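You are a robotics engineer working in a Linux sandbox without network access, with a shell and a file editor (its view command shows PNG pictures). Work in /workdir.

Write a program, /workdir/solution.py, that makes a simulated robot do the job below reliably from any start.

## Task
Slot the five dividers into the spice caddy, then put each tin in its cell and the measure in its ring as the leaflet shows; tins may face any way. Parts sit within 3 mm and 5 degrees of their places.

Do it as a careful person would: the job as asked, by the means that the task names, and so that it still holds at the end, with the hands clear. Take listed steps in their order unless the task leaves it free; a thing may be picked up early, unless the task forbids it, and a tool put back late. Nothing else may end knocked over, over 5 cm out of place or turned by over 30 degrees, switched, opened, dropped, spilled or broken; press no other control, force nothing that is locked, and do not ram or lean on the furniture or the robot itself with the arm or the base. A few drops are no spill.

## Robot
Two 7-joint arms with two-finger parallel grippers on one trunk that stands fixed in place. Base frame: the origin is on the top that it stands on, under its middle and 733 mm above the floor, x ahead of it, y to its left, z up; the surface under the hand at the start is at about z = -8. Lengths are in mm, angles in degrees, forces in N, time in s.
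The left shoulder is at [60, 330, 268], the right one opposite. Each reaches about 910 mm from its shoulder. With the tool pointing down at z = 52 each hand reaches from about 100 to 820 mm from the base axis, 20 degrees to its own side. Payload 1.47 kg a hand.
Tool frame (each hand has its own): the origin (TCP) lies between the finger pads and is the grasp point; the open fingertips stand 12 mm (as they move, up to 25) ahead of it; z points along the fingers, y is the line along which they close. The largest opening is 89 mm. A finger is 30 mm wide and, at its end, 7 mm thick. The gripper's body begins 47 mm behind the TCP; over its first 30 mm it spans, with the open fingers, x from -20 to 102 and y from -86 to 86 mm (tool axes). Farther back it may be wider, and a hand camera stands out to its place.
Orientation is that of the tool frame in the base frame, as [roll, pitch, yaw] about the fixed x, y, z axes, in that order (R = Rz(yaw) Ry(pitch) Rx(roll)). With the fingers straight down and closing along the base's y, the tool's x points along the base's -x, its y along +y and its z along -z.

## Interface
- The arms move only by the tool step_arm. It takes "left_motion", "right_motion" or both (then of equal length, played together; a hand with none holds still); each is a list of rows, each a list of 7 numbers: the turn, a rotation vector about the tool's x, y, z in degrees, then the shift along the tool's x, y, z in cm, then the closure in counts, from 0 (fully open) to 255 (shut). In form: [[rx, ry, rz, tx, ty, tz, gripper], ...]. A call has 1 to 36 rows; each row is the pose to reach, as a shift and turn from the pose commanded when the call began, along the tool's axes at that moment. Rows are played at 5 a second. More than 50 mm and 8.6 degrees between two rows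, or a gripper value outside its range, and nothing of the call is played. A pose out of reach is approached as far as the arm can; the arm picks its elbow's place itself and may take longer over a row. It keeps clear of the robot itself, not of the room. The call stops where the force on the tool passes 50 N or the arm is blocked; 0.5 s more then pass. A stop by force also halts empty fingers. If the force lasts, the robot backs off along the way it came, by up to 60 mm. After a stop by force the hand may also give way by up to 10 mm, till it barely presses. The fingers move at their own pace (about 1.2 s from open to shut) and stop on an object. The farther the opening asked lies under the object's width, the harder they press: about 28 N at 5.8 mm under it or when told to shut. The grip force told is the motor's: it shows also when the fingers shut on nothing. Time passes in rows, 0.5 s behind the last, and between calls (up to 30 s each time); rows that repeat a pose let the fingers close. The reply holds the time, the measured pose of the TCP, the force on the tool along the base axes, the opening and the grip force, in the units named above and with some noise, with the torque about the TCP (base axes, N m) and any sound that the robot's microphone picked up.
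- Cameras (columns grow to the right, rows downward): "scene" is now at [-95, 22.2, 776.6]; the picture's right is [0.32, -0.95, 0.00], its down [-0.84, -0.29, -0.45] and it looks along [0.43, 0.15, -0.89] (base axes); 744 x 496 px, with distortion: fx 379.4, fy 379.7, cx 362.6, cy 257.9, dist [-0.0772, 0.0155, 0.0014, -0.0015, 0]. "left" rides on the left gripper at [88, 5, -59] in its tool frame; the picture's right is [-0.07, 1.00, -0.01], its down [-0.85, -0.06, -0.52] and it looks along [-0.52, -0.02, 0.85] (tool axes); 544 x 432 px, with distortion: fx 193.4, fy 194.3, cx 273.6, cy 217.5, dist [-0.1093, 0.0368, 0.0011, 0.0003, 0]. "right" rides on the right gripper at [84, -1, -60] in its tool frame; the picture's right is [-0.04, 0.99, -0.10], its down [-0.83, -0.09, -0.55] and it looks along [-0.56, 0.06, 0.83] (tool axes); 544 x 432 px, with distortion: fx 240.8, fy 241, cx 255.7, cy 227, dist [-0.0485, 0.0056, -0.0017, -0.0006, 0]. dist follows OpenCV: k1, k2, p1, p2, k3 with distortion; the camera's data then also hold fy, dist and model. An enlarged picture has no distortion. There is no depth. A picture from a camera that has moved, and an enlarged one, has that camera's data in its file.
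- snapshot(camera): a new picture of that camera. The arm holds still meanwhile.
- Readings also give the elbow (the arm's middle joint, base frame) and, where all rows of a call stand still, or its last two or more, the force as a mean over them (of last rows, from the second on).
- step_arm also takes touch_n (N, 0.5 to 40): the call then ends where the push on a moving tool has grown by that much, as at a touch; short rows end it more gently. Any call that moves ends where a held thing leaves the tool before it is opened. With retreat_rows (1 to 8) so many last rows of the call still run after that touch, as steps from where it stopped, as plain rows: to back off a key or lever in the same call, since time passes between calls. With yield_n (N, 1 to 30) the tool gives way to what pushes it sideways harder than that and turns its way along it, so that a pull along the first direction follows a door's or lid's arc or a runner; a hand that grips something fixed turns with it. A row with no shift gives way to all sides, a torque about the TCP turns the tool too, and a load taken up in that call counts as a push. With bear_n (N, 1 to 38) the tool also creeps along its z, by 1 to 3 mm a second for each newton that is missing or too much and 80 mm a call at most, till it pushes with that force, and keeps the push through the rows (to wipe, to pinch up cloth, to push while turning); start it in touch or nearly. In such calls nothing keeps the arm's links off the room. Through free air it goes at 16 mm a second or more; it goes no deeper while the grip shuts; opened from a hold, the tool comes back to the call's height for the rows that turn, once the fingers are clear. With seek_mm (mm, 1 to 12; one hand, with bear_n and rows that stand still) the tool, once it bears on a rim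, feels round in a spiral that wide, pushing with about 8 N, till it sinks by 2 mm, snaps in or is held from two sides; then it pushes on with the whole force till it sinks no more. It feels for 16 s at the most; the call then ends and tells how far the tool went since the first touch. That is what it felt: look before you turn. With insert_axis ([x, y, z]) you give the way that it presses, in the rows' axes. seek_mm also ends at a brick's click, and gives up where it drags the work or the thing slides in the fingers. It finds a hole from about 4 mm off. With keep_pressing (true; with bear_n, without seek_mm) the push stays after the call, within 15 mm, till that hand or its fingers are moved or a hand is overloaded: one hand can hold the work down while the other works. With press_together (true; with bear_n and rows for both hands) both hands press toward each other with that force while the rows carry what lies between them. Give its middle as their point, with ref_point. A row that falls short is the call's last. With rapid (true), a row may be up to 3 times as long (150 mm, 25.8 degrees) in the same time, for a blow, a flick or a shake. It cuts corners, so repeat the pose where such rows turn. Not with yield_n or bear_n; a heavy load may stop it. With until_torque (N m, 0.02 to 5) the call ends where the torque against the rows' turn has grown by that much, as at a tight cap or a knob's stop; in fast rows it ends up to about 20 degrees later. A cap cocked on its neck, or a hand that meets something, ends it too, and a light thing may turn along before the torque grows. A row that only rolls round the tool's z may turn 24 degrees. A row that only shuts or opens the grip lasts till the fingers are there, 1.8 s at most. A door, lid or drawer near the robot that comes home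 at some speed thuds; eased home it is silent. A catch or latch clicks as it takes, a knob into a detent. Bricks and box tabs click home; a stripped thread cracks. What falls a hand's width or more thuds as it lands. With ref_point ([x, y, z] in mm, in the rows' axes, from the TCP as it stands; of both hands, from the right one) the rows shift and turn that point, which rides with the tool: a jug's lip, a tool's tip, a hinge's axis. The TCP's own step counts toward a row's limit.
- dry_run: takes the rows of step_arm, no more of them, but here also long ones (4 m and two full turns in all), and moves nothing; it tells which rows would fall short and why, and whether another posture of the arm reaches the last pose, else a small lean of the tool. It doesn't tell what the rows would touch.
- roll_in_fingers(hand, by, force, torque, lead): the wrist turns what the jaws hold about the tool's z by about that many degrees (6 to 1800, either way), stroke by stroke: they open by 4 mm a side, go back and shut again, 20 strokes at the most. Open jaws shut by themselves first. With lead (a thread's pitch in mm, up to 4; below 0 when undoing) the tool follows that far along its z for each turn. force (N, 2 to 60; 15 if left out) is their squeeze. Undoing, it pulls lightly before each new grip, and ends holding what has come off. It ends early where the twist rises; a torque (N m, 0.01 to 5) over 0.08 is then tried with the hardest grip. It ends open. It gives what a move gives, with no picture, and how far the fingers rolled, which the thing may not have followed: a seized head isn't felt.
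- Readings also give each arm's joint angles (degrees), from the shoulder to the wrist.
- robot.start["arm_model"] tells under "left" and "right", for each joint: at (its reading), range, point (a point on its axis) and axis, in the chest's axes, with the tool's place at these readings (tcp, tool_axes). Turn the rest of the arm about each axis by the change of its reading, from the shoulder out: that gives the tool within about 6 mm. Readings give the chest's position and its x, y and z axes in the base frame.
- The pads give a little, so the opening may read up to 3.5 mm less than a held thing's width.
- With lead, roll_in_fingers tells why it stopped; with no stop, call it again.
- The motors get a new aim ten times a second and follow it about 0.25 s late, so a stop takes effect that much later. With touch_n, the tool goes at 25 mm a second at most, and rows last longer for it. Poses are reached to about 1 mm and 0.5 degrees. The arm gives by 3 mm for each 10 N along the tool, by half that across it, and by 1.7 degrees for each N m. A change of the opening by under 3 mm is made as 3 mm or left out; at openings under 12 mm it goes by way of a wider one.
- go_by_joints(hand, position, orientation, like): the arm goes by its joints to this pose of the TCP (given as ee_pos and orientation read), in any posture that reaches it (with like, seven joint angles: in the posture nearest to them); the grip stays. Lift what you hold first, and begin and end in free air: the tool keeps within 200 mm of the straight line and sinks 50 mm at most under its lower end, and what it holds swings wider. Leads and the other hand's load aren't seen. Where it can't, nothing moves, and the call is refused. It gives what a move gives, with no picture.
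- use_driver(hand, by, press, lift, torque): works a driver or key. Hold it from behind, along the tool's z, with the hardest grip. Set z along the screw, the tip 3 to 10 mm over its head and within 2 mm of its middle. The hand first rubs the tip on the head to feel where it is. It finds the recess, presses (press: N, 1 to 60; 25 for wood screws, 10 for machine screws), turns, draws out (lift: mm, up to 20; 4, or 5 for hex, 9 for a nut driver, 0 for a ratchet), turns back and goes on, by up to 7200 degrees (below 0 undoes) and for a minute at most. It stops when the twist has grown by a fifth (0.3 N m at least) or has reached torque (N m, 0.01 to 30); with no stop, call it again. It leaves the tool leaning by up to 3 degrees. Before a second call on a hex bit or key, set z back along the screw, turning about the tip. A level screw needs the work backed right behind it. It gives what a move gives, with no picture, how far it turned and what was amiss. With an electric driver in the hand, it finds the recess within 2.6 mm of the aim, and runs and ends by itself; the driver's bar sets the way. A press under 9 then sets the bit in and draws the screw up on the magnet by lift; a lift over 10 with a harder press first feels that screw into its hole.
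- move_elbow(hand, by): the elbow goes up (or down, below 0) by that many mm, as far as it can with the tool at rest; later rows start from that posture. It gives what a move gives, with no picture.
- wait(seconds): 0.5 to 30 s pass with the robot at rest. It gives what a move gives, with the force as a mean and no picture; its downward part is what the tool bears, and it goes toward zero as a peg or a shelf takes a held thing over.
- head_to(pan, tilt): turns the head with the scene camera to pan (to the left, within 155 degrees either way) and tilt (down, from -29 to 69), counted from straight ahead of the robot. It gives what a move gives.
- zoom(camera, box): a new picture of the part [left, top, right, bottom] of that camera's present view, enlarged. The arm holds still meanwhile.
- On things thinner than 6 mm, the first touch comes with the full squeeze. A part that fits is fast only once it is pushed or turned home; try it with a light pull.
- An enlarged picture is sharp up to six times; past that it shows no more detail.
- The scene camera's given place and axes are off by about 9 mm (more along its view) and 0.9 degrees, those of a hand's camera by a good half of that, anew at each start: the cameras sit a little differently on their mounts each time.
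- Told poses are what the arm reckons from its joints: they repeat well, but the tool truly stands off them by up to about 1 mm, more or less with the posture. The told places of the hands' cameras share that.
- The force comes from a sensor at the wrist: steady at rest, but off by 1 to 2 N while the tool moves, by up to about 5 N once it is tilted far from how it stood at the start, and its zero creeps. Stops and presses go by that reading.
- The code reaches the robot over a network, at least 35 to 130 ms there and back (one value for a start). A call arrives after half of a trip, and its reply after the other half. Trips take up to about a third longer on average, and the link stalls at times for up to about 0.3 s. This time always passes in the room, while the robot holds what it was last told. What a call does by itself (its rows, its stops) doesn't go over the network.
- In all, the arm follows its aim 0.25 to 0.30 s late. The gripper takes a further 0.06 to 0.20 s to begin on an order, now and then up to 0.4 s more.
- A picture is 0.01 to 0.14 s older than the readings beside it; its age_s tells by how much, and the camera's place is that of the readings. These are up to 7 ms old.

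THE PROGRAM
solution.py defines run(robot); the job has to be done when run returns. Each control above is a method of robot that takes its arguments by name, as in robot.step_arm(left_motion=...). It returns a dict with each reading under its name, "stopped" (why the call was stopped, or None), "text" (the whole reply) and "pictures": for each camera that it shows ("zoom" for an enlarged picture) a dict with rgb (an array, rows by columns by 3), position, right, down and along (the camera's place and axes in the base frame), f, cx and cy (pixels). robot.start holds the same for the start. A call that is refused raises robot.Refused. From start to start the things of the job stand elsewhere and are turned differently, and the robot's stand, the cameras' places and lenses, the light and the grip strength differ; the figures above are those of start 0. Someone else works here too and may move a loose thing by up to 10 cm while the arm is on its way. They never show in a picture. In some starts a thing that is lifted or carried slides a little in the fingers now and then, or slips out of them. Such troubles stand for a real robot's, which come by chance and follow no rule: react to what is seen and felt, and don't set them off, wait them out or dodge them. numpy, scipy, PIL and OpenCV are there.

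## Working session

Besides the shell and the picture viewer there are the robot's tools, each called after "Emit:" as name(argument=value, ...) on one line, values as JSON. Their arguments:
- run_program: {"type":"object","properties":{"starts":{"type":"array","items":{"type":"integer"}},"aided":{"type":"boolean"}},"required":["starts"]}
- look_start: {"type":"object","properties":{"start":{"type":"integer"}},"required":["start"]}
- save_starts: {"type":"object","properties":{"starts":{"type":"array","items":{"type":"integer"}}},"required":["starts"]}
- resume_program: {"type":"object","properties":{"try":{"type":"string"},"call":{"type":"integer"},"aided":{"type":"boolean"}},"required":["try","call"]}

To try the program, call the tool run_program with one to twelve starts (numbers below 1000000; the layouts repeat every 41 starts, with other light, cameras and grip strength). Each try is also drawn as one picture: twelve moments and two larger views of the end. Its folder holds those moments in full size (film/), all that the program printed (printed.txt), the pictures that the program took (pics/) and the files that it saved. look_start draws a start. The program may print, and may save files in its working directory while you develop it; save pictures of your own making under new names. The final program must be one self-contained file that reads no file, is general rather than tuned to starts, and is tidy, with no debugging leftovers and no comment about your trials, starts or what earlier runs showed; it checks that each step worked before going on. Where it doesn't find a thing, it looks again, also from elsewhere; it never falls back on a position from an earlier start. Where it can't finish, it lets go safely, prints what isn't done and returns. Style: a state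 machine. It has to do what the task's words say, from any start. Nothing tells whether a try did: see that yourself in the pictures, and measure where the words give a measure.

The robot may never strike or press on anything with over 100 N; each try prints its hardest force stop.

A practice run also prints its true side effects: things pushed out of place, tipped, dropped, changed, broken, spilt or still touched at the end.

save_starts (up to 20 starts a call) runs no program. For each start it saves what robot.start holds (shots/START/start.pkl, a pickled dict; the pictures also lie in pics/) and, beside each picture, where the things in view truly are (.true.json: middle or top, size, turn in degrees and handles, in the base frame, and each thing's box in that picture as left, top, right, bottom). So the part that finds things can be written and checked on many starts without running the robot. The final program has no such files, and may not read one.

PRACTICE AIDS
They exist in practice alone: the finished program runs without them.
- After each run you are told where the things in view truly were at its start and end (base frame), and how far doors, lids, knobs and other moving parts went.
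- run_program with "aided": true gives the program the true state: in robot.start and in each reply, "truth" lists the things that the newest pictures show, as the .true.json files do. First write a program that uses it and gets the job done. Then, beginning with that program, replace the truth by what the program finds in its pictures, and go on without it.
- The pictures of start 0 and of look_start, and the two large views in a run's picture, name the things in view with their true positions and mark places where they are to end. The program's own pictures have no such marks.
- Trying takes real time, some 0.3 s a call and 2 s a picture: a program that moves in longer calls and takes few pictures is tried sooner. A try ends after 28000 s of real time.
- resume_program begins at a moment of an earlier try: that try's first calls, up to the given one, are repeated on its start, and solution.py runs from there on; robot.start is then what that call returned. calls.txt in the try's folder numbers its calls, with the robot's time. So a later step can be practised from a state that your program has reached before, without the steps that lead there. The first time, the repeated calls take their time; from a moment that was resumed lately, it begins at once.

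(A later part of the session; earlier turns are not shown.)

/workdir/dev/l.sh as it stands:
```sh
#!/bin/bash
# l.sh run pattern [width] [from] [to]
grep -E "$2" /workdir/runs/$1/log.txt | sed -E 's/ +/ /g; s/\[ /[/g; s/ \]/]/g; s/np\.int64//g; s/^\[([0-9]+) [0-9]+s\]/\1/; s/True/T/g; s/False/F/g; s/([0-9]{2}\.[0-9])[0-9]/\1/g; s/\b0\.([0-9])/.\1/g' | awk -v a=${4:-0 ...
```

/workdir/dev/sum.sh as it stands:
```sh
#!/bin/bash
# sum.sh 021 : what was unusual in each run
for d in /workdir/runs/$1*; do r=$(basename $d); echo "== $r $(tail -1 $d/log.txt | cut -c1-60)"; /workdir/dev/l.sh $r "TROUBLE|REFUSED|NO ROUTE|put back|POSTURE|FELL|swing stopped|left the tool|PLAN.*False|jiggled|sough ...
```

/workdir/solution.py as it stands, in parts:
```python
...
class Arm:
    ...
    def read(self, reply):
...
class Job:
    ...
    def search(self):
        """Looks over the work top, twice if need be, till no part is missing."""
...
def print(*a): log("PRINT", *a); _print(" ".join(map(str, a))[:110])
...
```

Emit:
run_program(starts=[173,174,185,186,187,188])

```text
start 173: the program ran to its end; ended at 1267 s after 896 calls; force stops 0; side effects: none; picture: runs/046_start173/film.png
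truly, at the start (base frame, mm): bamboo spice caddy middle [603.0, -61.0, -158.0], turned 180.0 degrees; long caddy divider middle [625.0, -506.0, -159.0], turned -171.0 degrees; long caddy divider middle [618.0, -460.0, -159.0], turned -171.0 degrees; short caddy divider middle [610.0, -414.0, -159.0], turned -171.0 degrees; short caddy divider middle [603.0, -368.0, -159.0], turned -171.0 degrees; short caddy divider middle [595.0, -321.0, -159.0], turned -171.0 degrees; caraway tin middle [466.0, 232.0, -145.0], turned 64.0 degrees; cayenne tin middle [724.0, 391.0, -148.0], turned -149.0 degrees; cinnamon tin middle [410.0, 116.0, -141.0], turned -83.0 degrees; fennel tin middle [541.0, 244.0, -145.0], turned 65.0 degrees; garlic tin middle [379.0, 295.0, -145.0], turned 112.0 degrees; juniper tin middle [605.0, 296.0, -145.0], turned -18.0 degrees; nigella tin middle [529.0, 320.0, -145.0], turned 66.0 degrees; oregano tin middle [454.0, 308.0, -145.0], turned 113.0 degrees; paprika tin middle [689.0, 245.0, -148.0], turned -98.0 degrees; poppy tin middle [402.0, 211.0, -145.0], turned 91.0 degrees
truly, at the end (base frame, mm): bamboo spice caddy middle [543.0, -61.0, -158.0], turned -180.0 degrees; long caddy divider middle [563.0, -29.0, -153.0], turned -180.0 degrees; long caddy divider middle [563.0, -92.0, -153.0], turned -180.0 degrees; short caddy divider middle [626.0, -60.0, -153.0], turned -90.0 degrees; short caddy divider middle [501.0, -60.0, -153.0], turned -90.0 degrees; short caddy divider middle [563.0, -60.0, -153.0], turned -90.0 degrees; caraway tin middle [657.0, -122.0, -138.0], turned 27.0 degrees; cayenne tin middle [595.0, -123.0, -138.0], turned 174.0 degrees; cinnamon tin middle [532.0, -123.0, -138.0], turned -38.0 degrees; fennel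 tin middle [470.0, -123.0, -138.0], turned 66.0 degrees; garlic tin middle [656.0, -60.0, -138.0], turned 95.0 degrees; juniper tin middle [595.0, -61.0, -138.0], turned -56.0 degrees; nigella tin middle [533.0, -61.0, -138.0], turned 22.0 degrees; oregano tin middle [471.0, -60.0, -138.0], turned 69.0 degrees; paprika tin middle [657.0, 1.0, -138.0], turned -143.0 degrees; poppy tin middle [594.0, 2.0, -138.0], turned 77.0 degrees
The caddy is complete.

start 174: the program ran to its end; ended at 1352 s after 894 calls; force stops 0; side effects: none; picture: runs/046_start174/film.png
truly, at the start (base frame, mm): bamboo spice caddy middle [585.0, -37.0, -163.0], turned 77.0 degrees; long caddy divider middle [469.0, -449.0, -163.0], turned 165.0 degrees; long caddy divider middle [480.0, -408.0, -163.0], turned 165.0 degrees; short caddy divider middle [491.0, -368.0, -163.0], turned 165.0 degrees; short caddy divider middle [502.0, -327.0, -163.0], turned 165.0 degrees; short caddy divider middle [513.0, -287.0, -163.0], turned 165.0 degrees; caraway tin middle [545.0, 296.0, -150.0], turned 46.0 degrees; cayenne tin middle [704.0, 346.0, -150.0], turned 93.0 degrees; cinnamon tin middle [460.0, 233.0, -150.0], turned 70.0 degrees; fennel tin middle [619.0, 284.0, -150.0], turned 47.0 degrees; garlic tin middle [485.0, 382.0, -150.0], turned 94.0 degrees; juniper tin middle [680.0, 197.0, -150.0], turned 71.0 degrees; nigella tin middle [631.0, 358.0, -150.0], turned 48.0 degrees; oregano tin middle [554.0, 363.0, -156.0], turned -16.0 degrees; paprika tin middle [692.0, 272.0, -150.0], turned 72.0 degrees; poppy tin middle [472.0, 308.0, -150.0], turned 49.0 degrees
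truly, at the end (base frame, mm): bamboo spice caddy middle [585.0, -37.0, -163.0], turned 77.0 degrees; long caddy divider middle [554.0, -49.0, -158.0], turned -103.0 degrees; long caddy divider middle [608.0, -61.0, -158.0], turned -103.0 degrees; short caddy divider middle [569.0, -110.0, -158.0], turned 167.0 degrees; short caddy divider middle [582.0, -54.0, -158.0], turned 167.0 degrees; short caddy divider middle [594.0, 0.0, -158.0], turned 167.0 degrees; caraway tin middle [508.0, -125.0, -145.0], turned 26.0 degrees; cayenne tin middle [521.0, -69.0, -145.0], turned 20.0 degrees; cinnamon tin middle [532.0, -14.0, -145.0], turned 64.0 degrees; fennel tin middle [545.0, 40.0, -145.0], turned -19.0 degrees; garlic tin middle [563.0, -136.0, -145.0], turned 111.0 degrees; juniper tin middle [575.0, -82.0, -145.0], turned 28.0 degrees; nigella tin middle [588.0, -27.0, -145.0], turned -10.0 degrees; oregano tin middle [600.0, 27.0, -145.0], turned -69.0 degrees; paprika tin middle [618.0, -149.0, -145.0], turned -16.0 degrees; poppy tin middle [630.0, -95.0, -145.0], turned -99.0 degrees
The caddy is complete.

start 185: the program ran to its end; ended at 1113 s after 798 calls; force stops 0; side effects: none; picture: runs/046_start185/film.png
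truly, at the start (base frame, mm): bamboo spice caddy middle [579.0, -19.0, -164.0], turned -158.0 degrees; long caddy divider middle [523.0, -428.0, -165.0], turned 3.0 degrees; long caddy divider middle [505.0, -381.0, -165.0], turned -10.0 degrees; short caddy divider middle [518.0, -340.0, -165.0], turned 169.0 degrees; short caddy divider middle [515.0, -296.0, -165.0], turned -7.0 degrees; short caddy divider middle [513.0, -252.0, -165.0], turned 3.0 degrees; caraway tin middle [560.0, 249.0, -151.0], turned 135.0 degrees; cayenne tin middle [424.0, 421.0, -151.0], turned -66.0 degrees; cinnamon tin middle [451.0, 242.0, -151.0], turned -26.0 degrees; fennel tin middle [681.0, 335.0, -151.0], turned 119.0 degrees; garlic tin middle [618.0, 411.0, -151.0], turned -133.0 degrees; juniper tin middle [666.0, 239.0, -151.0], turned -170.0 degrees; nigella tin middle [834.0, 382.0, -155.0], turned 62.0 degrees; oregano tin middle [519.0, 442.0, -151.0], turned 153.0 degrees; paprika tin middle [598.0, 339.0, -151.0], turned -128.0 degrees; poppy tin middle [519.0, 327.0, -151.0], turned 138.0 degrees
truly, at the end (base frame, mm): bamboo spice caddy middle [580.0, -18.0, -164.0], turned -158.0 degrees; long caddy divider middle [587.0, 17.0, -159.0], turned 22.0 degrees; long caddy divider middle [609.0, -38.0, -159.0], turned 22.0 degrees; short caddy divider middle [544.0, -33.0, -159.0], turned -68.0 degrees; short caddy divider middle [598.0, -11.0, -159.0], turned 112.0 degrees; short caddy divider middle [652.0, 12.0, -159.0], turned 112.0 degrees; caraway tin middle [702.0, -32.0, -146.0], turned -151.0 degrees; cayenne tin middle [647.0, -53.0, -146.0], turned -66.0 degrees; cinnamon tin middle [593.0, -76.0, -146.0], turned -57.0 degrees; fennel tin middle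 [538.0, -99.0, -146.0], turned 111.0 degrees; garlic tin middle [681.0, 21.0, -146.0], turned 166.0 degrees; juniper tin middle [626.0, 0.0, -146.0], turned 175.0 degrees; nigella tin middle [571.0, -22.0, -146.0], turned 78.0 degrees; oregano tin middle [516.0, -44.0, -146.0], turned 115.0 degrees; paprika tin middle [659.0, 76.0, -146.0], turned -165.0 degrees; poppy tin middle [603.0, 55.0, -146.0], turned 116.0 degrees
The caddy is complete.

start 186: the program ran to its end; ended at 1065 s after 773 calls; force stops 0; side effects: none; picture: runs/046_start186/film.png
truly, at the start (base frame, mm): bamboo spice caddy middle [303.0, 211.0, 10.0], turned -82.0 degrees; long caddy divider middle [294.0, 661.0, 9.0], turned 173.0 degrees; long caddy divider middle [307.0, 617.0, 9.0], turned 6.0 degrees; short caddy divider middle [312.0, 571.0, 9.0], turned -174.0 degrees; short caddy divider middle [317.0, 526.0, 9.0], turned -174.0 degrees; short caddy divider middle [341.0, 477.0, 9.0], turned 171.0 degrees; caraway tin middle [391.0, -187.0, 23.0], turned -132.0 degrees; cayenne tin middle [127.0, -220.0, 19.0], turned 154.0 degrees; cinnamon tin middle [335.0, -133.0, 23.0], turned -4.0 degrees; fennel tin middle [473.0, -176.0, 23.0], turned 64.0 degrees; garlic tin middle [435.0, -15.0, 23.0], turned 97.0 degrees; juniper tin middle [130.0, -53.0, 19.0], turned 140.0 degrees; nigella tin middle [374.0, -18.0, 23.0], turned 88.0 degrees; oregano tin middle [273.0, -114.0, 23.0], turned -169.0 degrees; paprika tin middle [143.0, -136.0, 19.0], turned -162.0 degrees; poppy tin middle [456.0, -114.0, 23.0], turned -99.0 degrees
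truly, at the end (base frame, mm): bamboo spice caddy middle [303.0, 211.0, 10.0], turned -82.0 degrees; long caddy divider middle [271.0, 226.0, 15.0], turned 98.0 degrees; long caddy divider middle [331.0, 234.0, 15.0], turned -82.0 degrees; short caddy divider middle [293.0, 291.0, 15.0], turned -172.0 degrees; short caddy divider middle [309.0, 170.0, 15.0], turned -172.0 degrees; short caddy divider middle [301.0, 230.0, 15.0], turned -172.0 degrees; caraway tin middle [349.0, 329.0, 29.0], turned -72.0 degrees; cayenne tin middle [358.0, 268.0, 29.0], turned 72.0 degrees; cinnamon tin middle [364.0, 209.0, 29.0], turned 49.0 degrees; fennel tin middle [373.0, 148.0, 29.0], turned 64.0 degrees; garlic tin middle [289.0, 321.0, 29.0], turned 150.0 degrees; juniper tin middle [296.0, 261.0, 29.0], turned 118.0 degrees; nigella tin middle [305.0, 200.0, 29.0], turned 96.0 degrees; oregano tin middle [312.0, 140.0, 29.0], turned -162.0 degrees; paprika tin middle [228.0, 312.0, 29.0], turned 139.0 degrees; poppy tin middle [235.0, 252.0, 29.0], turned -76.0 degrees
The caddy is complete.

start 187: the program ran to its end; ended at 1081 s after 768 calls; force stops 0; side effects: none; picture: runs/046_start187/film.png
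truly, at the start (base frame, mm): bamboo spice caddy middle [588.0, -79.0, -164.0], turned 111.0 degrees; long caddy divider middle [648.0, -491.0, -165.0], turned 7.0 degrees; long caddy divider middle [643.0, -447.0, -165.0], turned 7.0 degrees; short caddy divider middle [611.0, -399.0, -165.0], turned -11.0 degrees; short caddy divider middle [639.0, -340.0, -165.0], turned 5.0 degrees; short caddy divider middle [626.0, -315.0, -165.0], turned 7.0 degrees; caraway tin middle [451.0, 330.0, -151.0], turned 30.0 degrees; cayenne tin middle [698.0, 406.0, -155.0], turned 142.0 degrees; cinnamon tin middle [387.0, 321.0, -151.0], turned -175.0 degrees; fennel tin middle [746.0, 284.0, -155.0], turned 21.0 degrees; garlic tin middle [478.0, 212.0, -151.0], turned -53.0 degrees; juniper tin middle [414.0, 221.0, -151.0], turned 11.0 degrees; nigella tin middle [571.0, 178.0, -151.0], turned 157.0 degrees; oregano tin middle [487.0, 156.0, -151.0], turned -27.0 degrees; paprika tin middle [745.0, 205.0, -155.0], turned 8.0 degrees; poppy tin middle [526.0, 347.0, -151.0], turned -140.0 degrees
truly, at the end (base frame, mm): bamboo spice caddy middle [588.0, -79.0, -164.0], turned 111.0 degrees; long caddy divider middle [623.0, -87.0, -159.0], turned 111.0 degrees; long caddy divider middle [567.0, -108.0, -159.0], turned 111.0 degrees; short caddy divider middle [574.0, -42.0, -159.0], turned 21.0 degrees; short caddy divider middle [616.0, -152.0, -159.0], turned 21.0 degrees; short caddy divider middle [594.0, -97.0, -159.0], turned 21.0 degrees; caraway tin middle [572.0, -201.0, -145.0], turned 36.0 degrees; cayenne tin middle [550.0, -146.0, -145.0], turned 88.0 degrees; cinnamon tin middle [529.0, -91.0, -145.0], turned 78.0 degrees; fennel tin middle [508.0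, -36.0, -145.0], turned -19.0 degrees; garlic tin middle [628.0, -180.0, -145.0], turned -167.0 degrees; juniper tin middle [606.0, -124.0, -145.0], turned 10.0 degrees; nigella tin middle [585.0, -69.0, -145.0], turned 58.0 degrees; oregano tin middle [564.0, -15.0, -145.0], turned 1.0 degrees; paprika tin middle [682.0, -159.0, -145.0], turned 74.0 degrees; poppy tin middle [662.0, -103.0, -145.0], turned 113.0 degrees
The caddy is complete.

start 188: the program ran to its end; ended at 1281 s after 893 calls; force stops 0; side effects: none; picture: runs/046_start188/film.png
truly, at the start (base frame, mm): bamboo spice caddy middle [574.0, -93.0, -158.0], turned -180.0 degrees; long caddy divider middle [589.0, -534.0, -159.0], turned 15.0 degrees; long caddy divider middle [603.0, -500.0, -159.0], turned 13.0 degrees; short caddy divider middle [609.0, -457.0, -159.0], turned 2.0 degrees; short caddy divider middle [571.0, -419.0, -159.0], turned 13.0 degrees; short caddy divider middle [574.0, -374.0, -159.0], turned -3.0 degrees; caraway tin middle [487.0, 157.0, -145.0], turned -95.0 degrees; cayenne tin middle [571.0, 163.0, -145.0], turned 97.0 degrees; cinnamon tin middle [556.0, 297.0, -145.0], turned 177.0 degrees; fennel tin middle [602.0, 236.0, -145.0], turned -30.0 degrees; garlic tin middle [396.0, 181.0, -145.0], turned -157.0 degrees; juniper tin middle [621.0, 334.0, -145.0], turned 153.0 degrees; nigella tin middle [394.0, 290.0, -145.0], turned 142.0 degrees; oregano tin middle [489.0, 281.0, -145.0], turned 30.0 degrees; paprika tin middle [813.0, 220.0, -149.0], turned -132.0 degrees; poppy tin middle [489.0, 212.0, -145.0], turned 119.0 degrees
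truly, at the end (base frame, mm): bamboo spice caddy middle [574.0, -93.0, -158.0], turned -180.0 degrees; long caddy divider middle [592.0, -64.0, -153.0], turned 0.0 degrees; long caddy divider middle [593.0, -121.0, -153.0], turned 0.0 degrees; short caddy divider middle [651.0, -92.0, -153.0], turned 90.0 degrees; short caddy divider middle [535.0, -92.0, -153.0], turned 90.0 degrees; short caddy divider middle [593.0, -92.0, -153.0], turned 90.0 degrees; caraway tin middle [680.0, -150.0, -140.0], turned -136.0 degrees; cayenne tin middle [622.0, -150.0, -140.0], turned 172.0 degrees; cinnamon tin middle [565.0, -151.0, -140.0], turned 155.0 degrees; fennel tin middle [507.0, -151.0, -140.0], turned -52.0 degrees; garlic tin middle [680.0, -91.0, -140.0], turned 165.0 degrees; juniper tin middle [622.0, -93.0, -140.0], turned 108.0 degrees; nigella tin middle [564.0, -94.0, -140.0], turned 127.0 degrees; oregano tin middle [507.0, -92.0, -140.0], turned -75.0 degrees; paprika tin middle [680.0, -35.0, -140.0], turned 101.0 degrees; poppy tin middle [622.0, -35.0, -140.0], turned 21.0 degrees
The caddy is complete.
```

```bash
cd /workdir; cp -r src dev/old/src_046; dev/sum.sh 046 110 12 | grep -v POSTURE
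```

```text
== 046_start173 [895 1267s] real 1701.79 cpu 137.72
78 TROUBLE the caddy could not be measured
566 stopped right stopped in row 3 (right hand): the held thing left the tool; the commanded pose is now the m
566 TROUBLE the right arm did not get where it was sent
568 stopped right stopped in row 1 (right hand): the held thing left the tool; the commanded pose is now the m
821 REFUSED go_by_joints it found no way there; nothing moved
== 046_start174 [885 1352s] real 1913.39 cpu 211.54
1 FELL SHORT left [535.1 321.2 380. -180.2 .1 -.2] [534.4 320.7 332.8 -180.3 -.2 .1] [-2.5 36.2 8.4 49.2 175.1
333 PLAN tin tin 3 of row 3 right 15.1 F [529.7 218.6 -115.3 22.5 12. -0.] [640.8 -43.4 -110.9 92.2 12. -0.]
356 PLAN tin spot left 32.9 F [555.3 357.0 -137.8 71.5 13.7 7.72] [534.1 214.7 -137.8 88. 14.8 7.76]
384 PLAN tin spot right 19.5 F [531.9 189.9 -142.1 90. 44. 0.] [536.8 208.6 -119.0 -67.5 -46. -0.]
694 PLAN tin spot left 12.1 F [642.0 -40.2 -111.1 -57.8 0. -0.] [704.2 346.1 -115.5 -0. 0. -0.]
727 REFUSED go_by_joints it found no way there; nothing moved
728 NO ROUTE [809.3 168.9 -19.9 127.5 -24. -0.] [681.9 28.0 -11.8 -117.8 5. 0.]
728 REFUSED go_by_joints it found no way there; nothing moved
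729 NO ROUTE [809.3 168.9 -19.9 127.5 -24. -0.] [676.9 20.5 -11.8 -147.8 5. 0.]
729 REFUSED go_by_joints it found no way there; nothing moved
730 NO ROUTE [809.3 168.9 -19.9 127.5 -24. -0.] [672.5 10.2 20.1 -117.8 20. 0.]
730 REFUSED go_by_joints it found no way there; nothing moved
== 046_start185 [798 1113s] real 1576.35 cpu 135.57
== 046_start186 [770 1065s] real 1337.77 cpu 77.14
125 REFUSED go_by_joints it found no way there; nothing moved
126 NO ROUTE [206.5 -31.9 106.8 -9.87 5. 0.] [44.6 -71.4 104.3 15.7 5. 0.]
126 REFUSED go_by_joints it found no way there; nothing moved
127 NO ROUTE [206.5 -31.9 106.8 -9.87 5. 0.] [47.2 -26.2 104.3 -14.2 5. 0.]
587 REFUSED go_by_joints it found no way there; nothing moved
== 046_start187 [768 1081s] real 1533.11 cpu 125.16
== 046_start188 [893 1281s] real 1775.66 cpu 163.24
687 stopped right stopped in row 3 (right hand): the held thing left the tool; the commanded pose is now the m
687 TROUBLE the right arm did not get where it was sent
708 PLAN measure spot right 25.7 F [672.7 -385.7 -140.4 -35.3 -1.23 .17] [670.7 -386.3 -140.8 -90. -0. -0.]
730 PLAN measure spot right 19.0 F [670.7 -408.9 -139.9 -90. -34. -0.] [601.6 216.3 -128.0 90. 56. -0.]
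738 TROUBLE the measure is not where it was
759 PLAN measure spot right 19.0 F [689.6 -410.6 -139.6 -89.8 -35.2 .5] [601.6 216.3 -128.0 90. 56. -0.]
796 stopped left stopped in row 3 (left hand): the held thing left the tool; the commanded pose is now the mea
796 TROUBLE the left arm did not get where it was sent
```

Emit:
run_program(starts=[189,190,192,193,194,196])

```text
start 189: the program ran to its end; ended at 1101 s after 776 calls; force stops 0; side effects: none; picture: runs/047_start189/film.png
truly, at the start (base frame, mm): bamboo spice caddy middle [562.0, -143.0, -159.0], turned -6.0 degrees; long caddy divider middle [495.0, -531.0, -160.0], turned -15.0 degrees; long caddy divider middle [506.0, -489.0, -160.0], turned -15.0 degrees; short caddy divider middle [518.0, -447.0, -160.0], turned -15.0 degrees; short caddy divider middle [529.0, -405.0, -160.0], turned -15.0 degrees; short caddy divider middle [540.0, -363.0, -160.0], turned -15.0 degrees; caraway tin middle [568.0, 110.0, -146.0], turned -124.0 degrees; cayenne tin middle [646.0, 258.0, -146.0], turned 139.0 degrees; cinnamon tin middle [440.0, 110.0, -146.0], turned -3.0 degrees; fennel tin middle [444.0, 300.0, -146.0], turned -26.0 degrees; garlic tin middle [644.0, 85.0, -146.0], turned -97.0 degrees; juniper tin middle [449.0, 183.0, -146.0], turned 57.0 degrees; nigella tin middle [782.0, 304.0, -150.0], turned -148.0 degrees; oregano tin middle [509.0, 110.0, -146.0], turned 155.0 degrees; paprika tin middle [762.0, 162.0, -150.0], turned 24.0 degrees; poppy tin middle [574.0, 269.0, -146.0], turned 172.0 degrees
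truly, at the end (base frame, mm): bamboo spice caddy middle [509.0, -137.0, -159.0], turned -6.0 degrees; long caddy divider middle [493.0, -106.0, -154.0], turned -6.0 degrees; long caddy divider middle [487.0, -163.0, -154.0], turned -5.0 degrees; short caddy divider middle [433.0, -128.0, -154.0], turned 85.0 degrees; short caddy divider middle [490.0, -134.0, -154.0], turned 84.0 degrees; short caddy divider middle [548.0, -140.0, -154.0], turned 84.0 degrees; caraway tin middle [410.0, -68.0, -141.0], turned -137.0 degrees; cayenne tin middle [467.0, -74.0, -141.0], turned 111.0 degrees; cinnamon tin middle [525.0, -79.0, -141.0], turned -16.0 degrees; fennel tin middle [583.0, -87.0, -141.0], turned -137.0 degrees; garlic tin middle [402.0, -125.0, -141.0], turned -5.0 degrees; juniper tin middle [461.0, -131.0, -141.0], turned 14.0 degrees; nigella tin middle [519.0, -137.0, -141.0], turned -138.0 degrees; oregano tin middle [577.0, -143.0, -141.0], turned 165.0 degrees; paprika tin middle [397.0, -183.0, -141.0], turned 108.0 degrees; poppy tin middle [455.0, -190.0, -141.0], turned 129.0 degrees
The caddy is complete.

start 190: the program ran to its end; ended at 1126 s after 813 calls; force stops 0; side effects: none; picture: runs/047_start190/film.png
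truly, at the start (base frame, mm): bamboo spice caddy middle [356.0, 38.0, 12.0], turned 158.0 degrees; long caddy divider middle [454.0, 446.0, 11.0], turned 157.0 degrees; long caddy divider middle [432.0, 414.0, 11.0], turned 160.0 degrees; short caddy divider middle [425.0, 370.0, 11.0], turned 171.0 degrees; short caddy divider middle [418.0, 327.0, 11.0], turned 171.0 degrees; short caddy divider middle [410.0, 261.0, 11.0], turned 171.0 degrees; caraway tin middle [258.0, -188.0, 25.0], turned -119.0 degrees; cayenne tin middle [180.0, -371.0, 25.0], turned -151.0 degrees; cinnamon tin middle [392.0, -333.0, 25.0], turned 8.0 degrees; fennel tin middle [29.0, -161.0, 21.0], turned -147.0 degrees; garlic tin middle [351.0, -293.0, 25.0], turned -33.0 degrees; juniper tin middle [388.0, -390.0, 25.0], turned -36.0 degrees; nigella tin middle [443.0, -245.0, 25.0], turned 0.0 degrees; oregano tin middle [249.0, -372.0, 25.0], turned 60.0 degrees; paprika tin middle [98.0, -161.0, 21.0], turned 14.0 degrees; poppy tin middle [357.0, -198.0, 25.0], turned 104.0 degrees
truly, at the end (base frame, mm): bamboo spice caddy middle [357.0, 38.0, 12.0], turned 158.0 degrees; long caddy divider middle [363.0, 3.0, 17.0], turned 158.0 degrees; long caddy divider middle [385.0, 58.0, 17.0], turned 158.0 degrees; short caddy divider middle [320.0, 53.0, 17.0], turned 68.0 degrees; short caddy divider middle [429.0, 8.0, 17.0], turned 68.0 degrees; short caddy divider middle [375.0, 31.0, 17.0], turned -112.0 degrees; caraway tin middle [435.0, -57.0, 31.0], turned -97.0 degrees; cayenne tin middle [380.0, -34.0, 31.0], turned -9.0 degrees; cinnamon tin middle [326.0, -12.0, 31.0], turned 83.0 degrees; fennel tin middle [271.0, 10.0, 31.0], turned 161.0 degrees; garlic tin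 middle [456.0, -1.0, 31.0], turned -18.0 degrees; juniper tin middle [401.0, 20.0, 31.0], turned 84.0 degrees; nigella tin middle [347.0, 42.0, 31.0], turned 143.0 degrees; oregano tin middle [293.0, 63.0, 31.0], turned -169.0 degrees; paprika tin middle [478.0, 53.0, 31.0], turned 22.0 degrees; poppy tin middle [424.0, 74.0, 31.0], turned 104.0 degrees
The caddy is complete.

start 192: the program ran to its end; ended at 1150 s after 798 calls; force stops 0; side effects: none; picture: runs/047_start192/film.png
truly, at the start (base frame, mm): bamboo spice caddy middle [584.0, 38.0, -156.0], turned -21.0 degrees; long caddy divider middle [492.0, -413.0, -157.0], turned 172.0 degrees; long caddy divider middle [496.0, -367.0, -157.0], turned -21.0 degrees; short caddy divider middle [512.0, -325.0, -157.0], turned -21.0 degrees; short caddy divider middle [528.0, -282.0, -157.0], turned -21.0 degrees; short caddy divider middle [555.0, -236.0, -157.0], turned 164.0 degrees; caraway tin middle [512.0, 418.0, -143.0], turned -178.0 degrees; cayenne tin middle [732.0, 450.0, -139.0], turned 1.0 degrees; cinnamon tin middle [489.0, 277.0, -143.0], turned 75.0 degrees; fennel tin middle [798.0, 219.0, -147.0], turned 92.0 degrees; garlic tin middle [565.0, 370.0, -143.0], turned -22.0 degrees; juniper tin middle [744.0, 332.0, -136.0], turned -127.0 degrees; nigella tin middle [818.0, 385.0, -147.0], turned -129.0 degrees; oregano tin middle [571.0, 440.0, -143.0], turned 100.0 degrees; paprika tin middle [851.0, 288.0, -147.0], turned -62.0 degrees; poppy tin middle [495.0, 361.0, -143.0], turned 54.0 degrees
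truly, at the end (base frame, mm): bamboo spice caddy middle [584.0, 38.0, -156.0], turned -21.0 degrees; long caddy divider middle [577.0, 74.0, -151.0], turned 159.0 degrees; long caddy divider middle [556.0, 17.0, -151.0], turned -21.0 degrees; short caddy divider middle [510.0, 67.0, -151.0], turned 69.0 degrees; short caddy divider middle [566.0, 45.0, -151.0], turned 69.0 degrees; short caddy divider middle [623.0, 24.0, -151.0], turned -111.0 degrees; caraway tin middle [503.0, 134.0, -137.0], turned 109.0 degrees; cayenne tin middle [560.0, 112.0, -137.0], turned -21.0 degrees; cinnamon tin middle [616.0, 90.0, -137.0], turned 54.0 degrees; fennel tin middle [673.0, 68.0, -137.0], turned 19.0 degrees; garlic tin middle [482.0, 77.0, -137.0], turned -96.0 degrees; juniper tin middle [539.0, 56.0, -137.0], turned 167.0 degrees; nigella tin middle [595.0, 34.0, -137.0], turned -157.0 degrees; oregano tin middle [651.0, 13.0, -137.0], turned -14.0 degrees; paprika tin middle [461.0, 20.0, -137.0], turned 29.0 degrees; poppy tin middle [517.0, -1.0, -137.0], turned -19.0 degrees
The caddy is complete.

start 193: the program ran to its end; ended at 1082 s after 752 calls; force stops 0; side effects: none; picture: runs/047_start193/film.png
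truly, at the start (base frame, mm): bamboo spice caddy middle [578.0, 81.0, -160.0], turned 176.0 degrees; long caddy divider middle [652.0, -225.0, -161.0], turned 84.0 degrees; long caddy divider middle [607.0, -243.0, -161.0], turned 95.0 degrees; short caddy divider middle [543.0, -234.0, -161.0], turned 93.0 degrees; short caddy divider middle [511.0, -237.0, -161.0], turned 95.0 degrees; short caddy divider middle [464.0, -241.0, -161.0], turned 95.0 degrees; caraway tin middle [530.0, 363.0, -147.0], turned 173.0 degrees; cayenne tin middle [606.0, 622.0, -151.0], turned 43.0 degrees; cinnamon tin middle [615.0, 385.0, -147.0], turned 156.0 degrees; fennel tin middle [770.0, 379.0, -151.0], turned 44.0 degrees; garlic tin middle [528.0, 513.0, -147.0], turned -91.0 degrees; juniper tin middle [698.0, 349.0, -151.0], turned -3.0 degrees; nigella tin middle [395.0, 309.0, -147.0], turned -168.0 degrees; oregano tin middle [445.0, 499.0, -147.0], turned -11.0 degrees; paprika tin middle [364.0, 478.0, -147.0], turned -145.0 degrees; poppy tin middle [444.0, 396.0, -147.0], turned -93.0 degrees
truly, at the end (base frame, mm): bamboo spice caddy middle [578.0, 81.0, -160.0], turned 176.0 degrees; long caddy divider middle [601.0, 111.0, -155.0], turned -4.0 degrees; long caddy divider middle [597.0, 48.0, -155.0], turned -4.0 degrees; short caddy divider middle [536.0, 85.0, -155.0], turned 86.0 degrees; short caddy divider middle [598.0, 80.0, -155.0], turned -94.0 degrees; short caddy divider middle [662.0, 75.0, -155.0], turned 86.0 degrees; caraway tin middle [689.0, 10.0, -140.0], turned 50.0 degrees; cayenne tin middle [626.0, 14.0, -140.0], turned -13.0 degrees; cinnamon tin middle [565.0, 18.0, -140.0], turned 115.0 degrees; fennel tin middle [501.0, 23.0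, -140.0], turned -94.0 degrees; garlic tin middle [694.0, 73.0, -140.0], turned 161.0 degrees; juniper tin middle [631.0, 77.0, -140.0], turned -52.0 degrees; nigella tin middle [569.0, 81.0, -140.0], turned 113.0 degrees; oregano tin middle [505.0, 86.0, -140.0], turned -82.0 degrees; paprika tin middle [698.0, 136.0, -140.0], turned 114.0 degrees; poppy tin middle [635.0, 140.0, -140.0], turned 173.0 degrees
The caddy is complete.

start 194: the program ran to its end; ended at 1133 s after 762 calls; force stops 0; side effects: none; picture: runs/047_start194/film.png
truly, at the start (base frame, mm): bamboo spice caddy middle [589.0, -9.0, -165.0], turned -97.0 degrees; long caddy divider middle [598.0, -324.0, -166.0], turned 85.0 degrees; long caddy divider middle [558.0, -331.0, -166.0], turned 90.0 degrees; short caddy divider middle [506.0, -316.0, -166.0], turned 101.0 degrees; short caddy divider middle [459.0, -312.0, -166.0], turned 85.0 degrees; short caddy divider middle [417.0, -324.0, -166.0], turned 80.0 degrees; caraway tin middle [530.0, 393.0, -152.0], turned -47.0 degrees; cayenne tin middle [768.0, 406.0, -156.0], turned -54.0 degrees; cinnamon tin middle [500.0, 248.0, -152.0], turned 86.0 degrees; fennel tin middle [429.0, 255.0, -152.0], turned -19.0 degrees; garlic tin middle [673.0, 323.0, -152.0], turned -5.0 degrees; juniper tin middle [748.0, 292.0, -156.0], turned 116.0 degrees; nigella tin middle [454.0, 426.0, -152.0], turned 110.0 degrees; oregano tin middle [523.0, 326.0, -152.0], turned -133.0 degrees; paprika tin middle [435.0, 333.0, -152.0], turned -46.0 degrees; poppy tin middle [627.0, 416.0, -152.0], turned 31.0 degrees
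truly, at the end (base frame, mm): bamboo spice caddy middle [590.0, -9.0, -165.0], turned -97.0 degrees; long caddy divider middle [623.0, 7.0, -160.0], turned 83.0 degrees; long caddy divider middle [561.0, 15.0, -160.0], turned -97.0 degrees; short caddy divider middle [600.0, 73.0, -160.0], turned 173.0 degrees; short caddy divider middle [584.0, -51.0, -160.0], turned -7.0 degrees; short caddy divider middle [592.0, 11.0, -160.0], turned 173.0 degrees; caraway tin middle [666.0, 95.0, -145.0], turned -152.0 degrees; cayenne tin middle [658.0, 32.0, -145.0], turned 178.0 degrees; cinnamon tin middle [650.0, -28.0, -145.0], turned 153.0 degrees; fennel tin middle [642.0, -89.0, -145.0], turned -33.0 degrees; garlic tin middle [605.0, 104.0, -145.0], turned -58.0 degrees; juniper tin middle [596.0, 42.0, -145.0], turned 63.0 degrees; nigella tin middle [589.0, -19.0, -145.0], turned 43.0 degrees; oregano tin middle [581.0, -82.0, -145.0], turned -133.0 degrees; paprika tin middle [543.0, 111.0, -145.0], turned -99.0 degrees; poppy tin middle [535.0, 50.0, -145.0], turned -29.0 degrees
The caddy is complete.

start 196: the program ran to its end; ended at 1121 s after 800 calls; force stops 0; side effects: none; picture: runs/047_start196/film.png
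truly, at the start (base frame, mm): bamboo spice caddy middle [312.0, 362.0, 16.0], turned -6.0 degrees; long caddy divider middle [410.0, 747.0, 15.0], turned 169.0 degrees; long caddy divider middle [408.0, 684.0, 15.0], turned 167.0 degrees; short caddy divider middle [393.0, 660.0, 15.0], turned 169.0 degrees; short caddy divider middle [384.0, 617.0, 15.0], turned 169.0 degrees; short caddy divider middle [389.0, 575.0, 15.0], turned -179.0 degrees; caraway tin middle [265.0, -9.0, 29.0], turned -159.0 degrees; cayenne tin middle [123.0, 123.0, 25.0], turned -24.0 degrees; cinnamon tin middle [326.0, 102.0, 29.0], turned -107.0 degrees; fennel tin middle [392.0, -27.0, 29.0], turned 133.0 degrees; garlic tin middle [205.0, 105.0, 29.0], turned 106.0 degrees; juniper tin middle [312.0, -104.0, 29.0], turned -127.0 degrees; nigella tin middle [172.0, -82.0, 29.0], turned -86.0 degrees; oregano tin middle [263.0, 72.0, 29.0], turned 113.0 degrees; paprika tin middle [27.0, 122.0, 25.0], turned 46.0 degrees; poppy tin middle [348.0, 50.0, 29.0], turned -23.0 degrees
truly, at the end (base frame, mm): bamboo spice caddy middle [312.0, 364.0, 16.0], turned -6.0 degrees; long caddy divider middle [296.0, 395.0, 21.0], turned 174.0 degrees; long caddy divider middle [290.0, 336.0, 21.0], turned 174.0 degrees; short caddy divider middle [352.0, 360.0, 21.0], turned -96.0 degrees; short caddy divider middle [235.0, 372.0, 21.0], turned -96.0 degrees; short caddy divider middle [294.0, 365.0, 21.0], turned -96.0 degrees; caraway tin middle [212.0, 433.0, 35.0], turned -98.0 degrees; cayenne tin middle [271.0, 428.0, 35.0], turned 67.0 degrees; cinnamon tin middle [329.0, 421.0, 35.0], turned -31.0 degrees; fennel tin middle [389.0, 416.0, 35.0], turned -150.0 degrees; garlic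 tin middle [205.0, 375.0, 35.0], turned 123.0 degrees; juniper tin middle [263.0, 369.0, 35.0], turned -15.0 degrees; nigella tin middle [323.0, 363.0, 35.0], turned 28.0 degrees; oregano tin middle [381.0, 357.0, 35.0], turned -139.0 degrees; paprika tin middle [198.0, 317.0, 35.0], turned 2.0 degrees; poppy tin middle [257.0, 310.0, 35.0], turned 121.0 degrees
The caddy is complete.
```

```bash
cd /workdir; dev/sum.sh 047 110 12 | grep -v -E "POSTURE|REFUSED|NO ROUTE"; cat dev/build.py; cp solution.py /tmp/dev_solution.py; python3 dev/build.py final; cat > dev/lint.py <<'E'
import ast,re,collections
s=open('/workdir/solution.py').read(); T=ast.parse(s)
uses=collections.Counter()
for n in ast.walk(T):
    if isinstance(n,ast.Name) and isinstance(n.ctx,ast.Load): uses[n.id]+=1
    if isinstance(n,ast.Attribute) and isinstance(n.ctx,ast.Load): uses[n.attr]+=1
for n in ast.walk(T):
    if isinstance(n,(ast.FunctionDef,ast.ClassDef)) and not uses[n.name] and not n.name.startswith('__'): print('unused def',n.name)
    if isinstance(n,ast.Name) and isinstance(n.ctx,ast.Store) and not uses[n.id] and n.id!='_': print('unused name',n.id,n.lineno)
    if isinstance(n,ast.Attribute) and isinstance(n.ctx,ast.Store) and not uses[n.attr]: print('unused attr',n.attr,n.lineno)
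    if isinstance(n,(ast.Import,ast.ImportFrom)):
        for a in n.names:
            if not uses[a.asname or a.name]: print('unused import',a.name)
    if isinstance(n,ast.FunctionDef):
        loads={m.id for m in ast.walk(n) if isinstance(m,ast.Name) and isinstance(m.ctx,ast.Load)}
        st={m.id for m in ast.walk(n) if isinstance(m,ast.Name) and isinstance(m.ctx,ast.Store)}
        for x in st-loads-{'_'}: print('unused local',n.name,x)
        for a in n.args.args:
            if a.arg not in loads and a.arg!='self': print('unused arg',n.name,a.arg)
import builtins
defined={n.name for n in ast.walk(T) if isinstance(n,(ast.FunctionDef,ast.ClassDef))}|{n.id for n in ast.walk(T) if isinstance(n,ast.Name) and isinstance(n.ctx,ast.Store)}|{a.arg for n in ast.walk(T) if isinstance(n,ast.arguments) for a in n.args+n.kwonlyargs+[x for x in (n.vararg,n.kwarg) if x]}|{a.asname or a.name for n in ast.walk(T) if isinstance(n,(ast.Import,ast.ImportFrom)) for a in n.names}|set(dir(builtins))|{n.name for n in ast.walk(T) if isinstance(n,ast.ExceptHandler)}
for n in ast.walk(T):
    if isinstance(n,ast.Name) and n.id not in defined: print('UNDEFINED',n.id,n.lineno)
for i,l in enumerate(s.split('\n'),1):
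    if len(l)>120: print('long',i,l.strip())
    if l!=l.rstrip(): print('trailing',i)
    if re.search(r'#dbg|\blog\(|truth|open\(',l) and 'np.log' not in l: print('LEFT',i,l)
if re.search(r'\n{4,}',s): print('blank runs')
E
python3 dev/lint.py; sed -n 1,45p solution.py
```

```text
== 047_start189 [776 1101s] real 1369.04 cpu 127.89
165 stopped right stopped in row 4 (right hand): the held thing left the tool; the commanded pose is now the m
165 TROUBLE the right arm did not get where it was sent
== 047_start190 [812 1126s] real 1327.68 cpu 95.5
== 047_start192 [798 1150s] real 1467.8 cpu 131.67
1 FELL SHORT left [533.1 319.4 380. -179.9 .2 -.1] [532.4 319. 335.1 -180. .1 -0.] [-2.3 36.1 8.6 49. 174.9 -9
412 stopped left stopped in row 4 (left hand): the held thing left the tool; the commanded pose is now the mea
412 TROUBLE the left arm did not get where it was sent
== 047_start193 [752 1082s] real 1399.82 cpu 135.98
== 047_start194 [762 1133s] real 1437.41 cpu 153.58
== 047_start196 [798 1121s] real 1337.95 cpu 113.9
# build.py [final] [run:call] [extra.py ...]
import glob,sys,pickle,base64
s=''.join(open(f).read() for f in sorted(glob.glob('/workdir/src/*.py')))
if 'final' in sys.argv: s=''.join(l for l in s.splitlines(True) if '#dbg' not in l).rstrip()+'\n'
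else:
    blob=None
    for a in sys.argv[1:]:
        if ':' in a:
            run,call=a.split(':'); f=open(f'/workdir/runs/{run}/states.pkl','rb')
            while True:
                try: n,name,b=pickle.load(f)
                except EOFError: break
                if n==int(call) and blob is None: blob=(n,name,base64.b85encode(b).decode()); print('resume at',n,name,len(b))
            assert blob
        else: s+=open(a).read()
    s+=f'\n_RESUME={blob!r}\n'+open('/workdir/dev/harness.py').read()
compile(s,'solution.py','exec')
open('/workdir/solution.py','w').write(s); print(len(s.splitlines()),'lines')
2458 lines
unused arg instead_of yaws
unused arg part caddy
long 985 self.move(self.aim + np.r_[0.4 * np.clip(self.force[:2], -4, 4), 0, np.clip(2 * self.moment[2], -1, 1), 0, 0])
long 1036 """Swings with all joints in step. The robot keeps to that way only if it bulges little, so it goes by halves."""
long 1282 return [[kind(middle + axes[:, 2] * kind.WALL_DEPTH * caddy.scale, axes, caddy.scale) for axes in turns] for middle in middles]
long 1323 return kind((a + b + top * kind.HEIGHT * caddy.scale - kind.WIDTH * UP) / 2, np.c_[along, np.cross(top, along), top], caddy.scale)
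long 1328 for score, middle, yaw in wooden_strips(view, patch, kind.HEIGHT * caddy.scale + 1, 2 * kind.HALF * caddy.scale):
LEFT 1449     def reopen(self, seat, part):
long 1794 return Transfer(cost + onward.cost, giver, part, hold, pick, onward._replace(pick=poses[1]), poses[0], False)
LEFT 2387                 room.reopen(seat, seen)
LEFT 2392                 room.reopen(*tins[i])
"""Assembles the spice caddy: five dividers, then twelve tins, then the measure.

Lengths are in mm and angles in degrees, in the robot's base frame. A tool pose is
[x, y, z, yaw, tilt, roll]: yaw is the bearing of the hand's camera side, tilt swings
the fingers toward that side, and roll swings them along their closing line.
"""
import copy
import itertools
from collections import namedtuple
from contextlib import suppress

import cv2
import numpy as np
from scipy import ndimage
from scipy.optimize import least_squares, linear_sum_assignment
from scipy.spatial import cKDTree
from scipy.spatial.transform import Rotation

UP = np.array([0.0, 0.0, 1.0])


class Trouble(Exception):
    """A step did not work; the state machine decides what to try next."""


# ---------------------------------------------------------------- geometry

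def wrap(angle, period=360.0):
    return (angle + period / 2) % period - period / 2


def heading(yaw):
    a = np.radians(yaw)
    return np.stack([np.cos(a), np.sin(a), np.zeros_like(a)], -1)


def bearing(v):
    v = np.asarray(v)
    return np.degrees(np.arctan2(v[..., 1], v[..., 0]))


def norm(v):
    return np.linalg.norm(v, axis=-1)
```

```bash
cd /workdir && sed -n 1,81p src/50_room.py; sed -n 130,276p src/50_room.py
```

```text
# ---------------------------------------------------------------- moving about the room

CARRY_HEIGHT = 85.0
SURVEY_HEIGHT = 380.0
WORK_HALF, SHELF_EDGE = 520.0, 160.0
AMPLE, SNUG, TIGHT = 22.0, 6.0, 1.0


def column(foot, radius, height):
    return (at_height(foot, 0) + radius * spokes(36) + np.arange(0, height, 12)[:, None, None] * UP).reshape(-1, 3)


def capsule(a, b, radius, count=4):
    return (np.linspace(a, b, count)[:, None] + radius * unit(box_surface((-3, -3, -3), (3, 3, 3), 1))).reshape(-1, 3)


def hand_surface(boxes):
    return np.concatenate([box_surface(low, high, 15) for low, high in boxes])


class Room:
    """What stands where, and how an arm gets about in it. One arm works while the other is parked."""

    def __init__(self, robot):
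        self.arms = [Arm(robot, side) for side in ("left", "right")]
        self.working = None
        self.caddy = self.leaflet = None
        self.parts, self.seats, self.lifted, self.failed_grips = [], [], [], []
        feet = [at_height(arm.kinematics.shoulder, 0) for arm in self.arms]
        self.stand = [column(foot, 64, 340) for foot in feet]
        if "head pan, tilt" in robot.start:
            self.stand += [column([-20, 0, 0], 60, 30), column([-20, 0, 0], 40, 600)]
        self.opposite = {arm: np.zeros((0, 3)) for arm in self.arms}

    def other(self, arm):
        return self.arms[1 - self.arms.index(arm)]

    def stay(self, arm):
        """Leaves an arm where it is, as a thing that the other one has to keep clear of."""
        places, axes, _, _ = arm.kinematics.forward(arm.joints[None])
        shoulder, elbow, hinge = places[0, 1], places[0, 3], axes[0, 1]
        middles, radii = arm.kinematics.balls(arm.joints[None])
        self.opposite[self.other(arm)] = np.concatenate(
            [capsule(shoulder - 40 * hinge, shoulder + 60 * hinge, 85), capsule(shoulder, elbow, 65),
             arm.pose[:3] + hand_surface(arm.boxes()) @ axes_of(arm.pose).T]
            + [capsule(middle, middle, radius, 1) for middle, radius in zip(middles[0], radii)])
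        self.working = None

    @property
    def table(self):
        return self.caddy.place[2] - Caddy.HEIGHT * self.caddy.scale

    def tall_things(self):
        """Points on the robot's stand, on the leaflet, and on and over the shelf that runs behind it."""
        if self.leaflet is None:
            return np.concatenate(self.stand)
        edge = box_surface((-900, SHELF_EDGE, 110), (900, SHELF_EDGE + 20, 190), 20)
        top = Patch(np.array([0, SHELF_EDGE + 220, 230]), (1000, 200), 25, heading(0), heading(90) + UP / 5).points
        return np.concatenate(self.stand + [self.leaflet.surface(), self.leaflet.world(np.vstack([edge, *top]))])

    def move_caddy(self, caddy):
        """Notes a new place for the caddy and for the loose parts in it."""
        for part in self.parts:
            if self.caddy.covers(part.middle):
                part.place = caddy.world(self.caddy.local(part.place))
                part.axes = caddy.axes @ self.caddy.axes.T @ part.axes
        self.caddy = caddy

    def seated(self, kind=Part):
        return [seat.part(self.caddy) for seat in self.seats if seat.filled and issubclass(seat.kind, kind)]

    def reopen(self, seat, part):
        """Counts a seat as empty again, and the part in it, if there is one, as loose."""
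        seat.filled = False
        self.parts += [part] if part else []

    def low_things(self, near):
        """Points on the caddy and on the parts round a place."""
        parts = [part for part in self.parts + self.seated() if apart(part.place, near) < 300]
        return np.concatenate([thing.surface() for thing in [self.caddy] + parts])

    def empty_seats(self, kind=Part):
        return [seat for seat in self.seats if not seat.filled and issubclass(seat.kind, kind)]

    def lacks(self, kind):
        return len(self.loose(kind)) < len(self.empty_seats(kind))

    def parts_for(self, seat):
        if seat.colour is None:
            return self.loose(seat.kind)
        tins, seats = [tin for tin in self.loose(Tin) if tin.colour is not None], self.empty_seats(Tin)
        return [tins[i] for i, j in match_colours(tins, seats) if seats[j] is seat]

    def unidentified(self):
        return [tin for tin in self.loose(Tin) if tin.colour is None]

    def rests_level(self, part):
        """Whether the part stands or lies on a level spot outside the caddy."""
        return abs(wrap(part.lean, 90)) < 4 and part.foot[2] < self.table + 10 and not self.caddy.covers(part.foot, 45)

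    def free_places(self, part, yaws=()):
        """Where the part could stand, or lie toward these yaws, for a while.

        A divider can also stand aslant on top of the caddy. A tin's own seat isn't offered.
        """
        goals = [Spot(placed) for other in filter(self.rests_level, dict.fromkeys([part] + self.lifted[::-1]))
                 for placed in part.instead_of(other, yaws)]
        if isinstance(part, Divider):
            top = self.caddy.world(part.HEIGHT * UP)
            goals += [Spot(part.put(top, self.caddy.axes @ turn_by(yaw * UP))) for yaw in (52, -52)]
        elif not yaws:
            goals += [seat for seat in self.empty_seats(type(part))
                      if seat.colour is None or part not in self.parts_for(seat)]
        room = self.without([part] if part.lies else [])
        return [goal for goal in goals if not room.in_the_way(goal.part(self.caddy))]

    def allowed_slide(self, placed):
        """How far a part may seem to have slid in the fingers once it stands. On the tray, a clip could hold it up."""
        return SLIDE if self.caddy.covers(placed.middle, 30) else CLIP_PLAY

    def in_the_way(self, placed):
        """The loose parts that take up some of a placed part's room."""
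        return [part for part in self.parts if part.gap_to(placed) < 4]

    def leeway(self, arm, joints, boxes):
        """For each posture, how far the arm stays from the tall things."""
        points = np.r_[self.tall_things(), self.opposite[arm]]
        middles, radii = arm.kinematics.balls(joints)
        gaps = cKDTree(points).query(middles)[0]
        if self.caddy:
            gaps = np.minimum(gaps, middles[..., 2] - self.table - 50)
        return np.minimum(clearance(arm.kinematics.poses(joints), boxes, points), (gaps - radii).min(1))

    def headroom(self, poses, boxes):
        """How far each pose stays above the height at which things are carried. That is greater beside the work."""
        if self.leaflet is None:
            return lowest(poses, boxes) - (SURVEY_HEIGHT - 80)
        beside = np.clip(np.abs(self.leaflet.local(np.asarray(poses)[..., :3])[..., 0]) - WORK_HALF, 0, 100)
        return lowest(poses, boxes) - (self.table + CARRY_HEIGHT + beside)

    def routes(self, arm, goal):
        """Lists of poses that lead to the goal, from the plainest to the most roundabout."""
        start, goal = arm.aim, arm.unwound(goal)
        yield [goal]
        for rise in (15, 50, 110, 190):
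            up, over = (at_height(end, max(start[2], goal[2]) + rise) for end in (start, goal))
            middle = (up + over) / 2
            yield from ([*stops, goal] for stops in ([middle], [up], [over], [up, over], [up, middle, over]))
        chance = np.random.default_rng(0)
        for spread, count in itertools.product(np.linspace(10, 200, 150), (1, 2, 3)):
            stray = chance.normal(size=(count, 6)) * [1, 1, 1, 0.3, 0.2, 0] * spread
            yield [*(np.linspace(start, goal, count + 2)[1:-1] + at_height(stray, np.abs(stray[:, 2]))), goal]

    def travel(self, arm, goal):
        if not self.get_to(arm, goal):
            raise Trouble(f"the {arm.side} arm has no clear way to where it is needed")

    def get_to(self, arm, goal):
        """Takes the arm to a pose above the work, by the first route that is clear. Returns whether there was one."""
        if self.working not in (None, arm):
            self.park(self.working)
        self.working = arm
        if norm(arm.unwound(goal) - arm.aim) < 0.5:
            return True
        boxes = arm.boxes()
        ends = np.r_[[arm.joints], arm.kinematics.solve([goal])[0]]
        tightest = self.leeway(arm, ends, boxes).min() - 2
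        dip = min(self.headroom(arm.kinematics.poses(ends), boxes).min(), 0) - 6
        for gap, route in itertools.product((18, 8), self.routes(arm, goal)):
            if arm.barred(route).any():
                continue
            postures, reached = arm.kinematics.solve(route)
            swept = subdivide(arm.joints, postures, 2, 10)
            if (reached.all() and self.headroom(arm.kinematics.poses(swept), boxes).min() > dip
                    and self.leeway(arm, swept, boxes).min() > min(gap, tightest)):
                if len(route) > 1: log("  route", gap, np.array(route).round().tolist())  #dbg
                for pose, joints in zip(route, postures):
                    if not arm.sweep(pose, joints):
                        arm.bar(pose)
                        return self.get_to(arm, goal)
                return True
        log("  NO ROUTE", arm.aim, goal)  #dbg
        arm.bar(goal)
        return False

    def parking_pose(self, arm):
        shoulder = arm.kinematics.shoulder
        yaw = np.sign(shoulder[1]) * 45
        return make_pose(at_height(shoulder + 380 * heading(yaw), SURVEY_HEIGHT), yaw, 10)

    def park(self, arm):
        self.working = arm
        if not any(self.get_to(arm, shifted(self.parking_pose(arm), rise * UP)) for rise in (0, 25, -25, 50)):
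            raise Trouble(f"the {arm.side} arm can't be parked")
        self.stay(arm)

    def usable(self, arm, poses, boxes, gap=AMPLE):
        """Which of the poses the arm can take with that much leeway, and with some play in its joints."""
        joints, good = arm.kinematics.solve(poses)
        good &= (arm.kinematics.spare(joints) > min(gap, SNUG) * 2 / 3) & ~arm.barred(poses)
        if good.any():
            good[good] = self.leeway(arm, joints[good], boxes) > gap
        return good

    def clear(self, arm, poses, boxes, gap=AMPLE):
        """Which of the poses are usable and lie above the work."""
        return self.usable(arm, poses, boxes, gap) & (self.headroom(poses, boxes) > 0)

    def travel_to_any(self, arm, poses, gap=AMPLE):
        """Goes to the first of the poses that is clear. Returns whether there was one."""
        poses = np.asarray(poses).reshape(-1, 6)
        clear = self.clear(arm, poses, arm.boxes(), gap) if len(poses) else []
        return any(self.get_to(arm, pose) for pose in poses[clear][:8])

    def watch(self, arm, place, points, concern=1.0):
        """A picture of the points from about that place, or None if the camera can't be got there.

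        concern tells how much it matters that none of them is hidden.
        """
        inward = -heading(arm.outward(place))
        ways = np.array(list(itertools.product((0, 90, -90), (0, 90), range(-120, 121, 30), (5, 25, 45))))
        poses = np.array([arm.camera_pose(place + back * inward + rise * UP, arm.outward(place) + twist, tilt)
                          for back, rise, twist, tilt in ways])
        hidden = np.array([1 - view.sample(points)[1].mean() for view in arm.previews(poses)])
        turns = np.abs(arm.unwound(poses) - arm.aim)[:, 3:].sum(1)
        costs = concern * hidden + np.abs(ways) @ [1 / 300, 1 / 300, 1 / 1000, 0] + turns / 1000
        return self.look(arm, points) if self.travel_to_any(arm, poses[np.argsort(costs)]) else None
```

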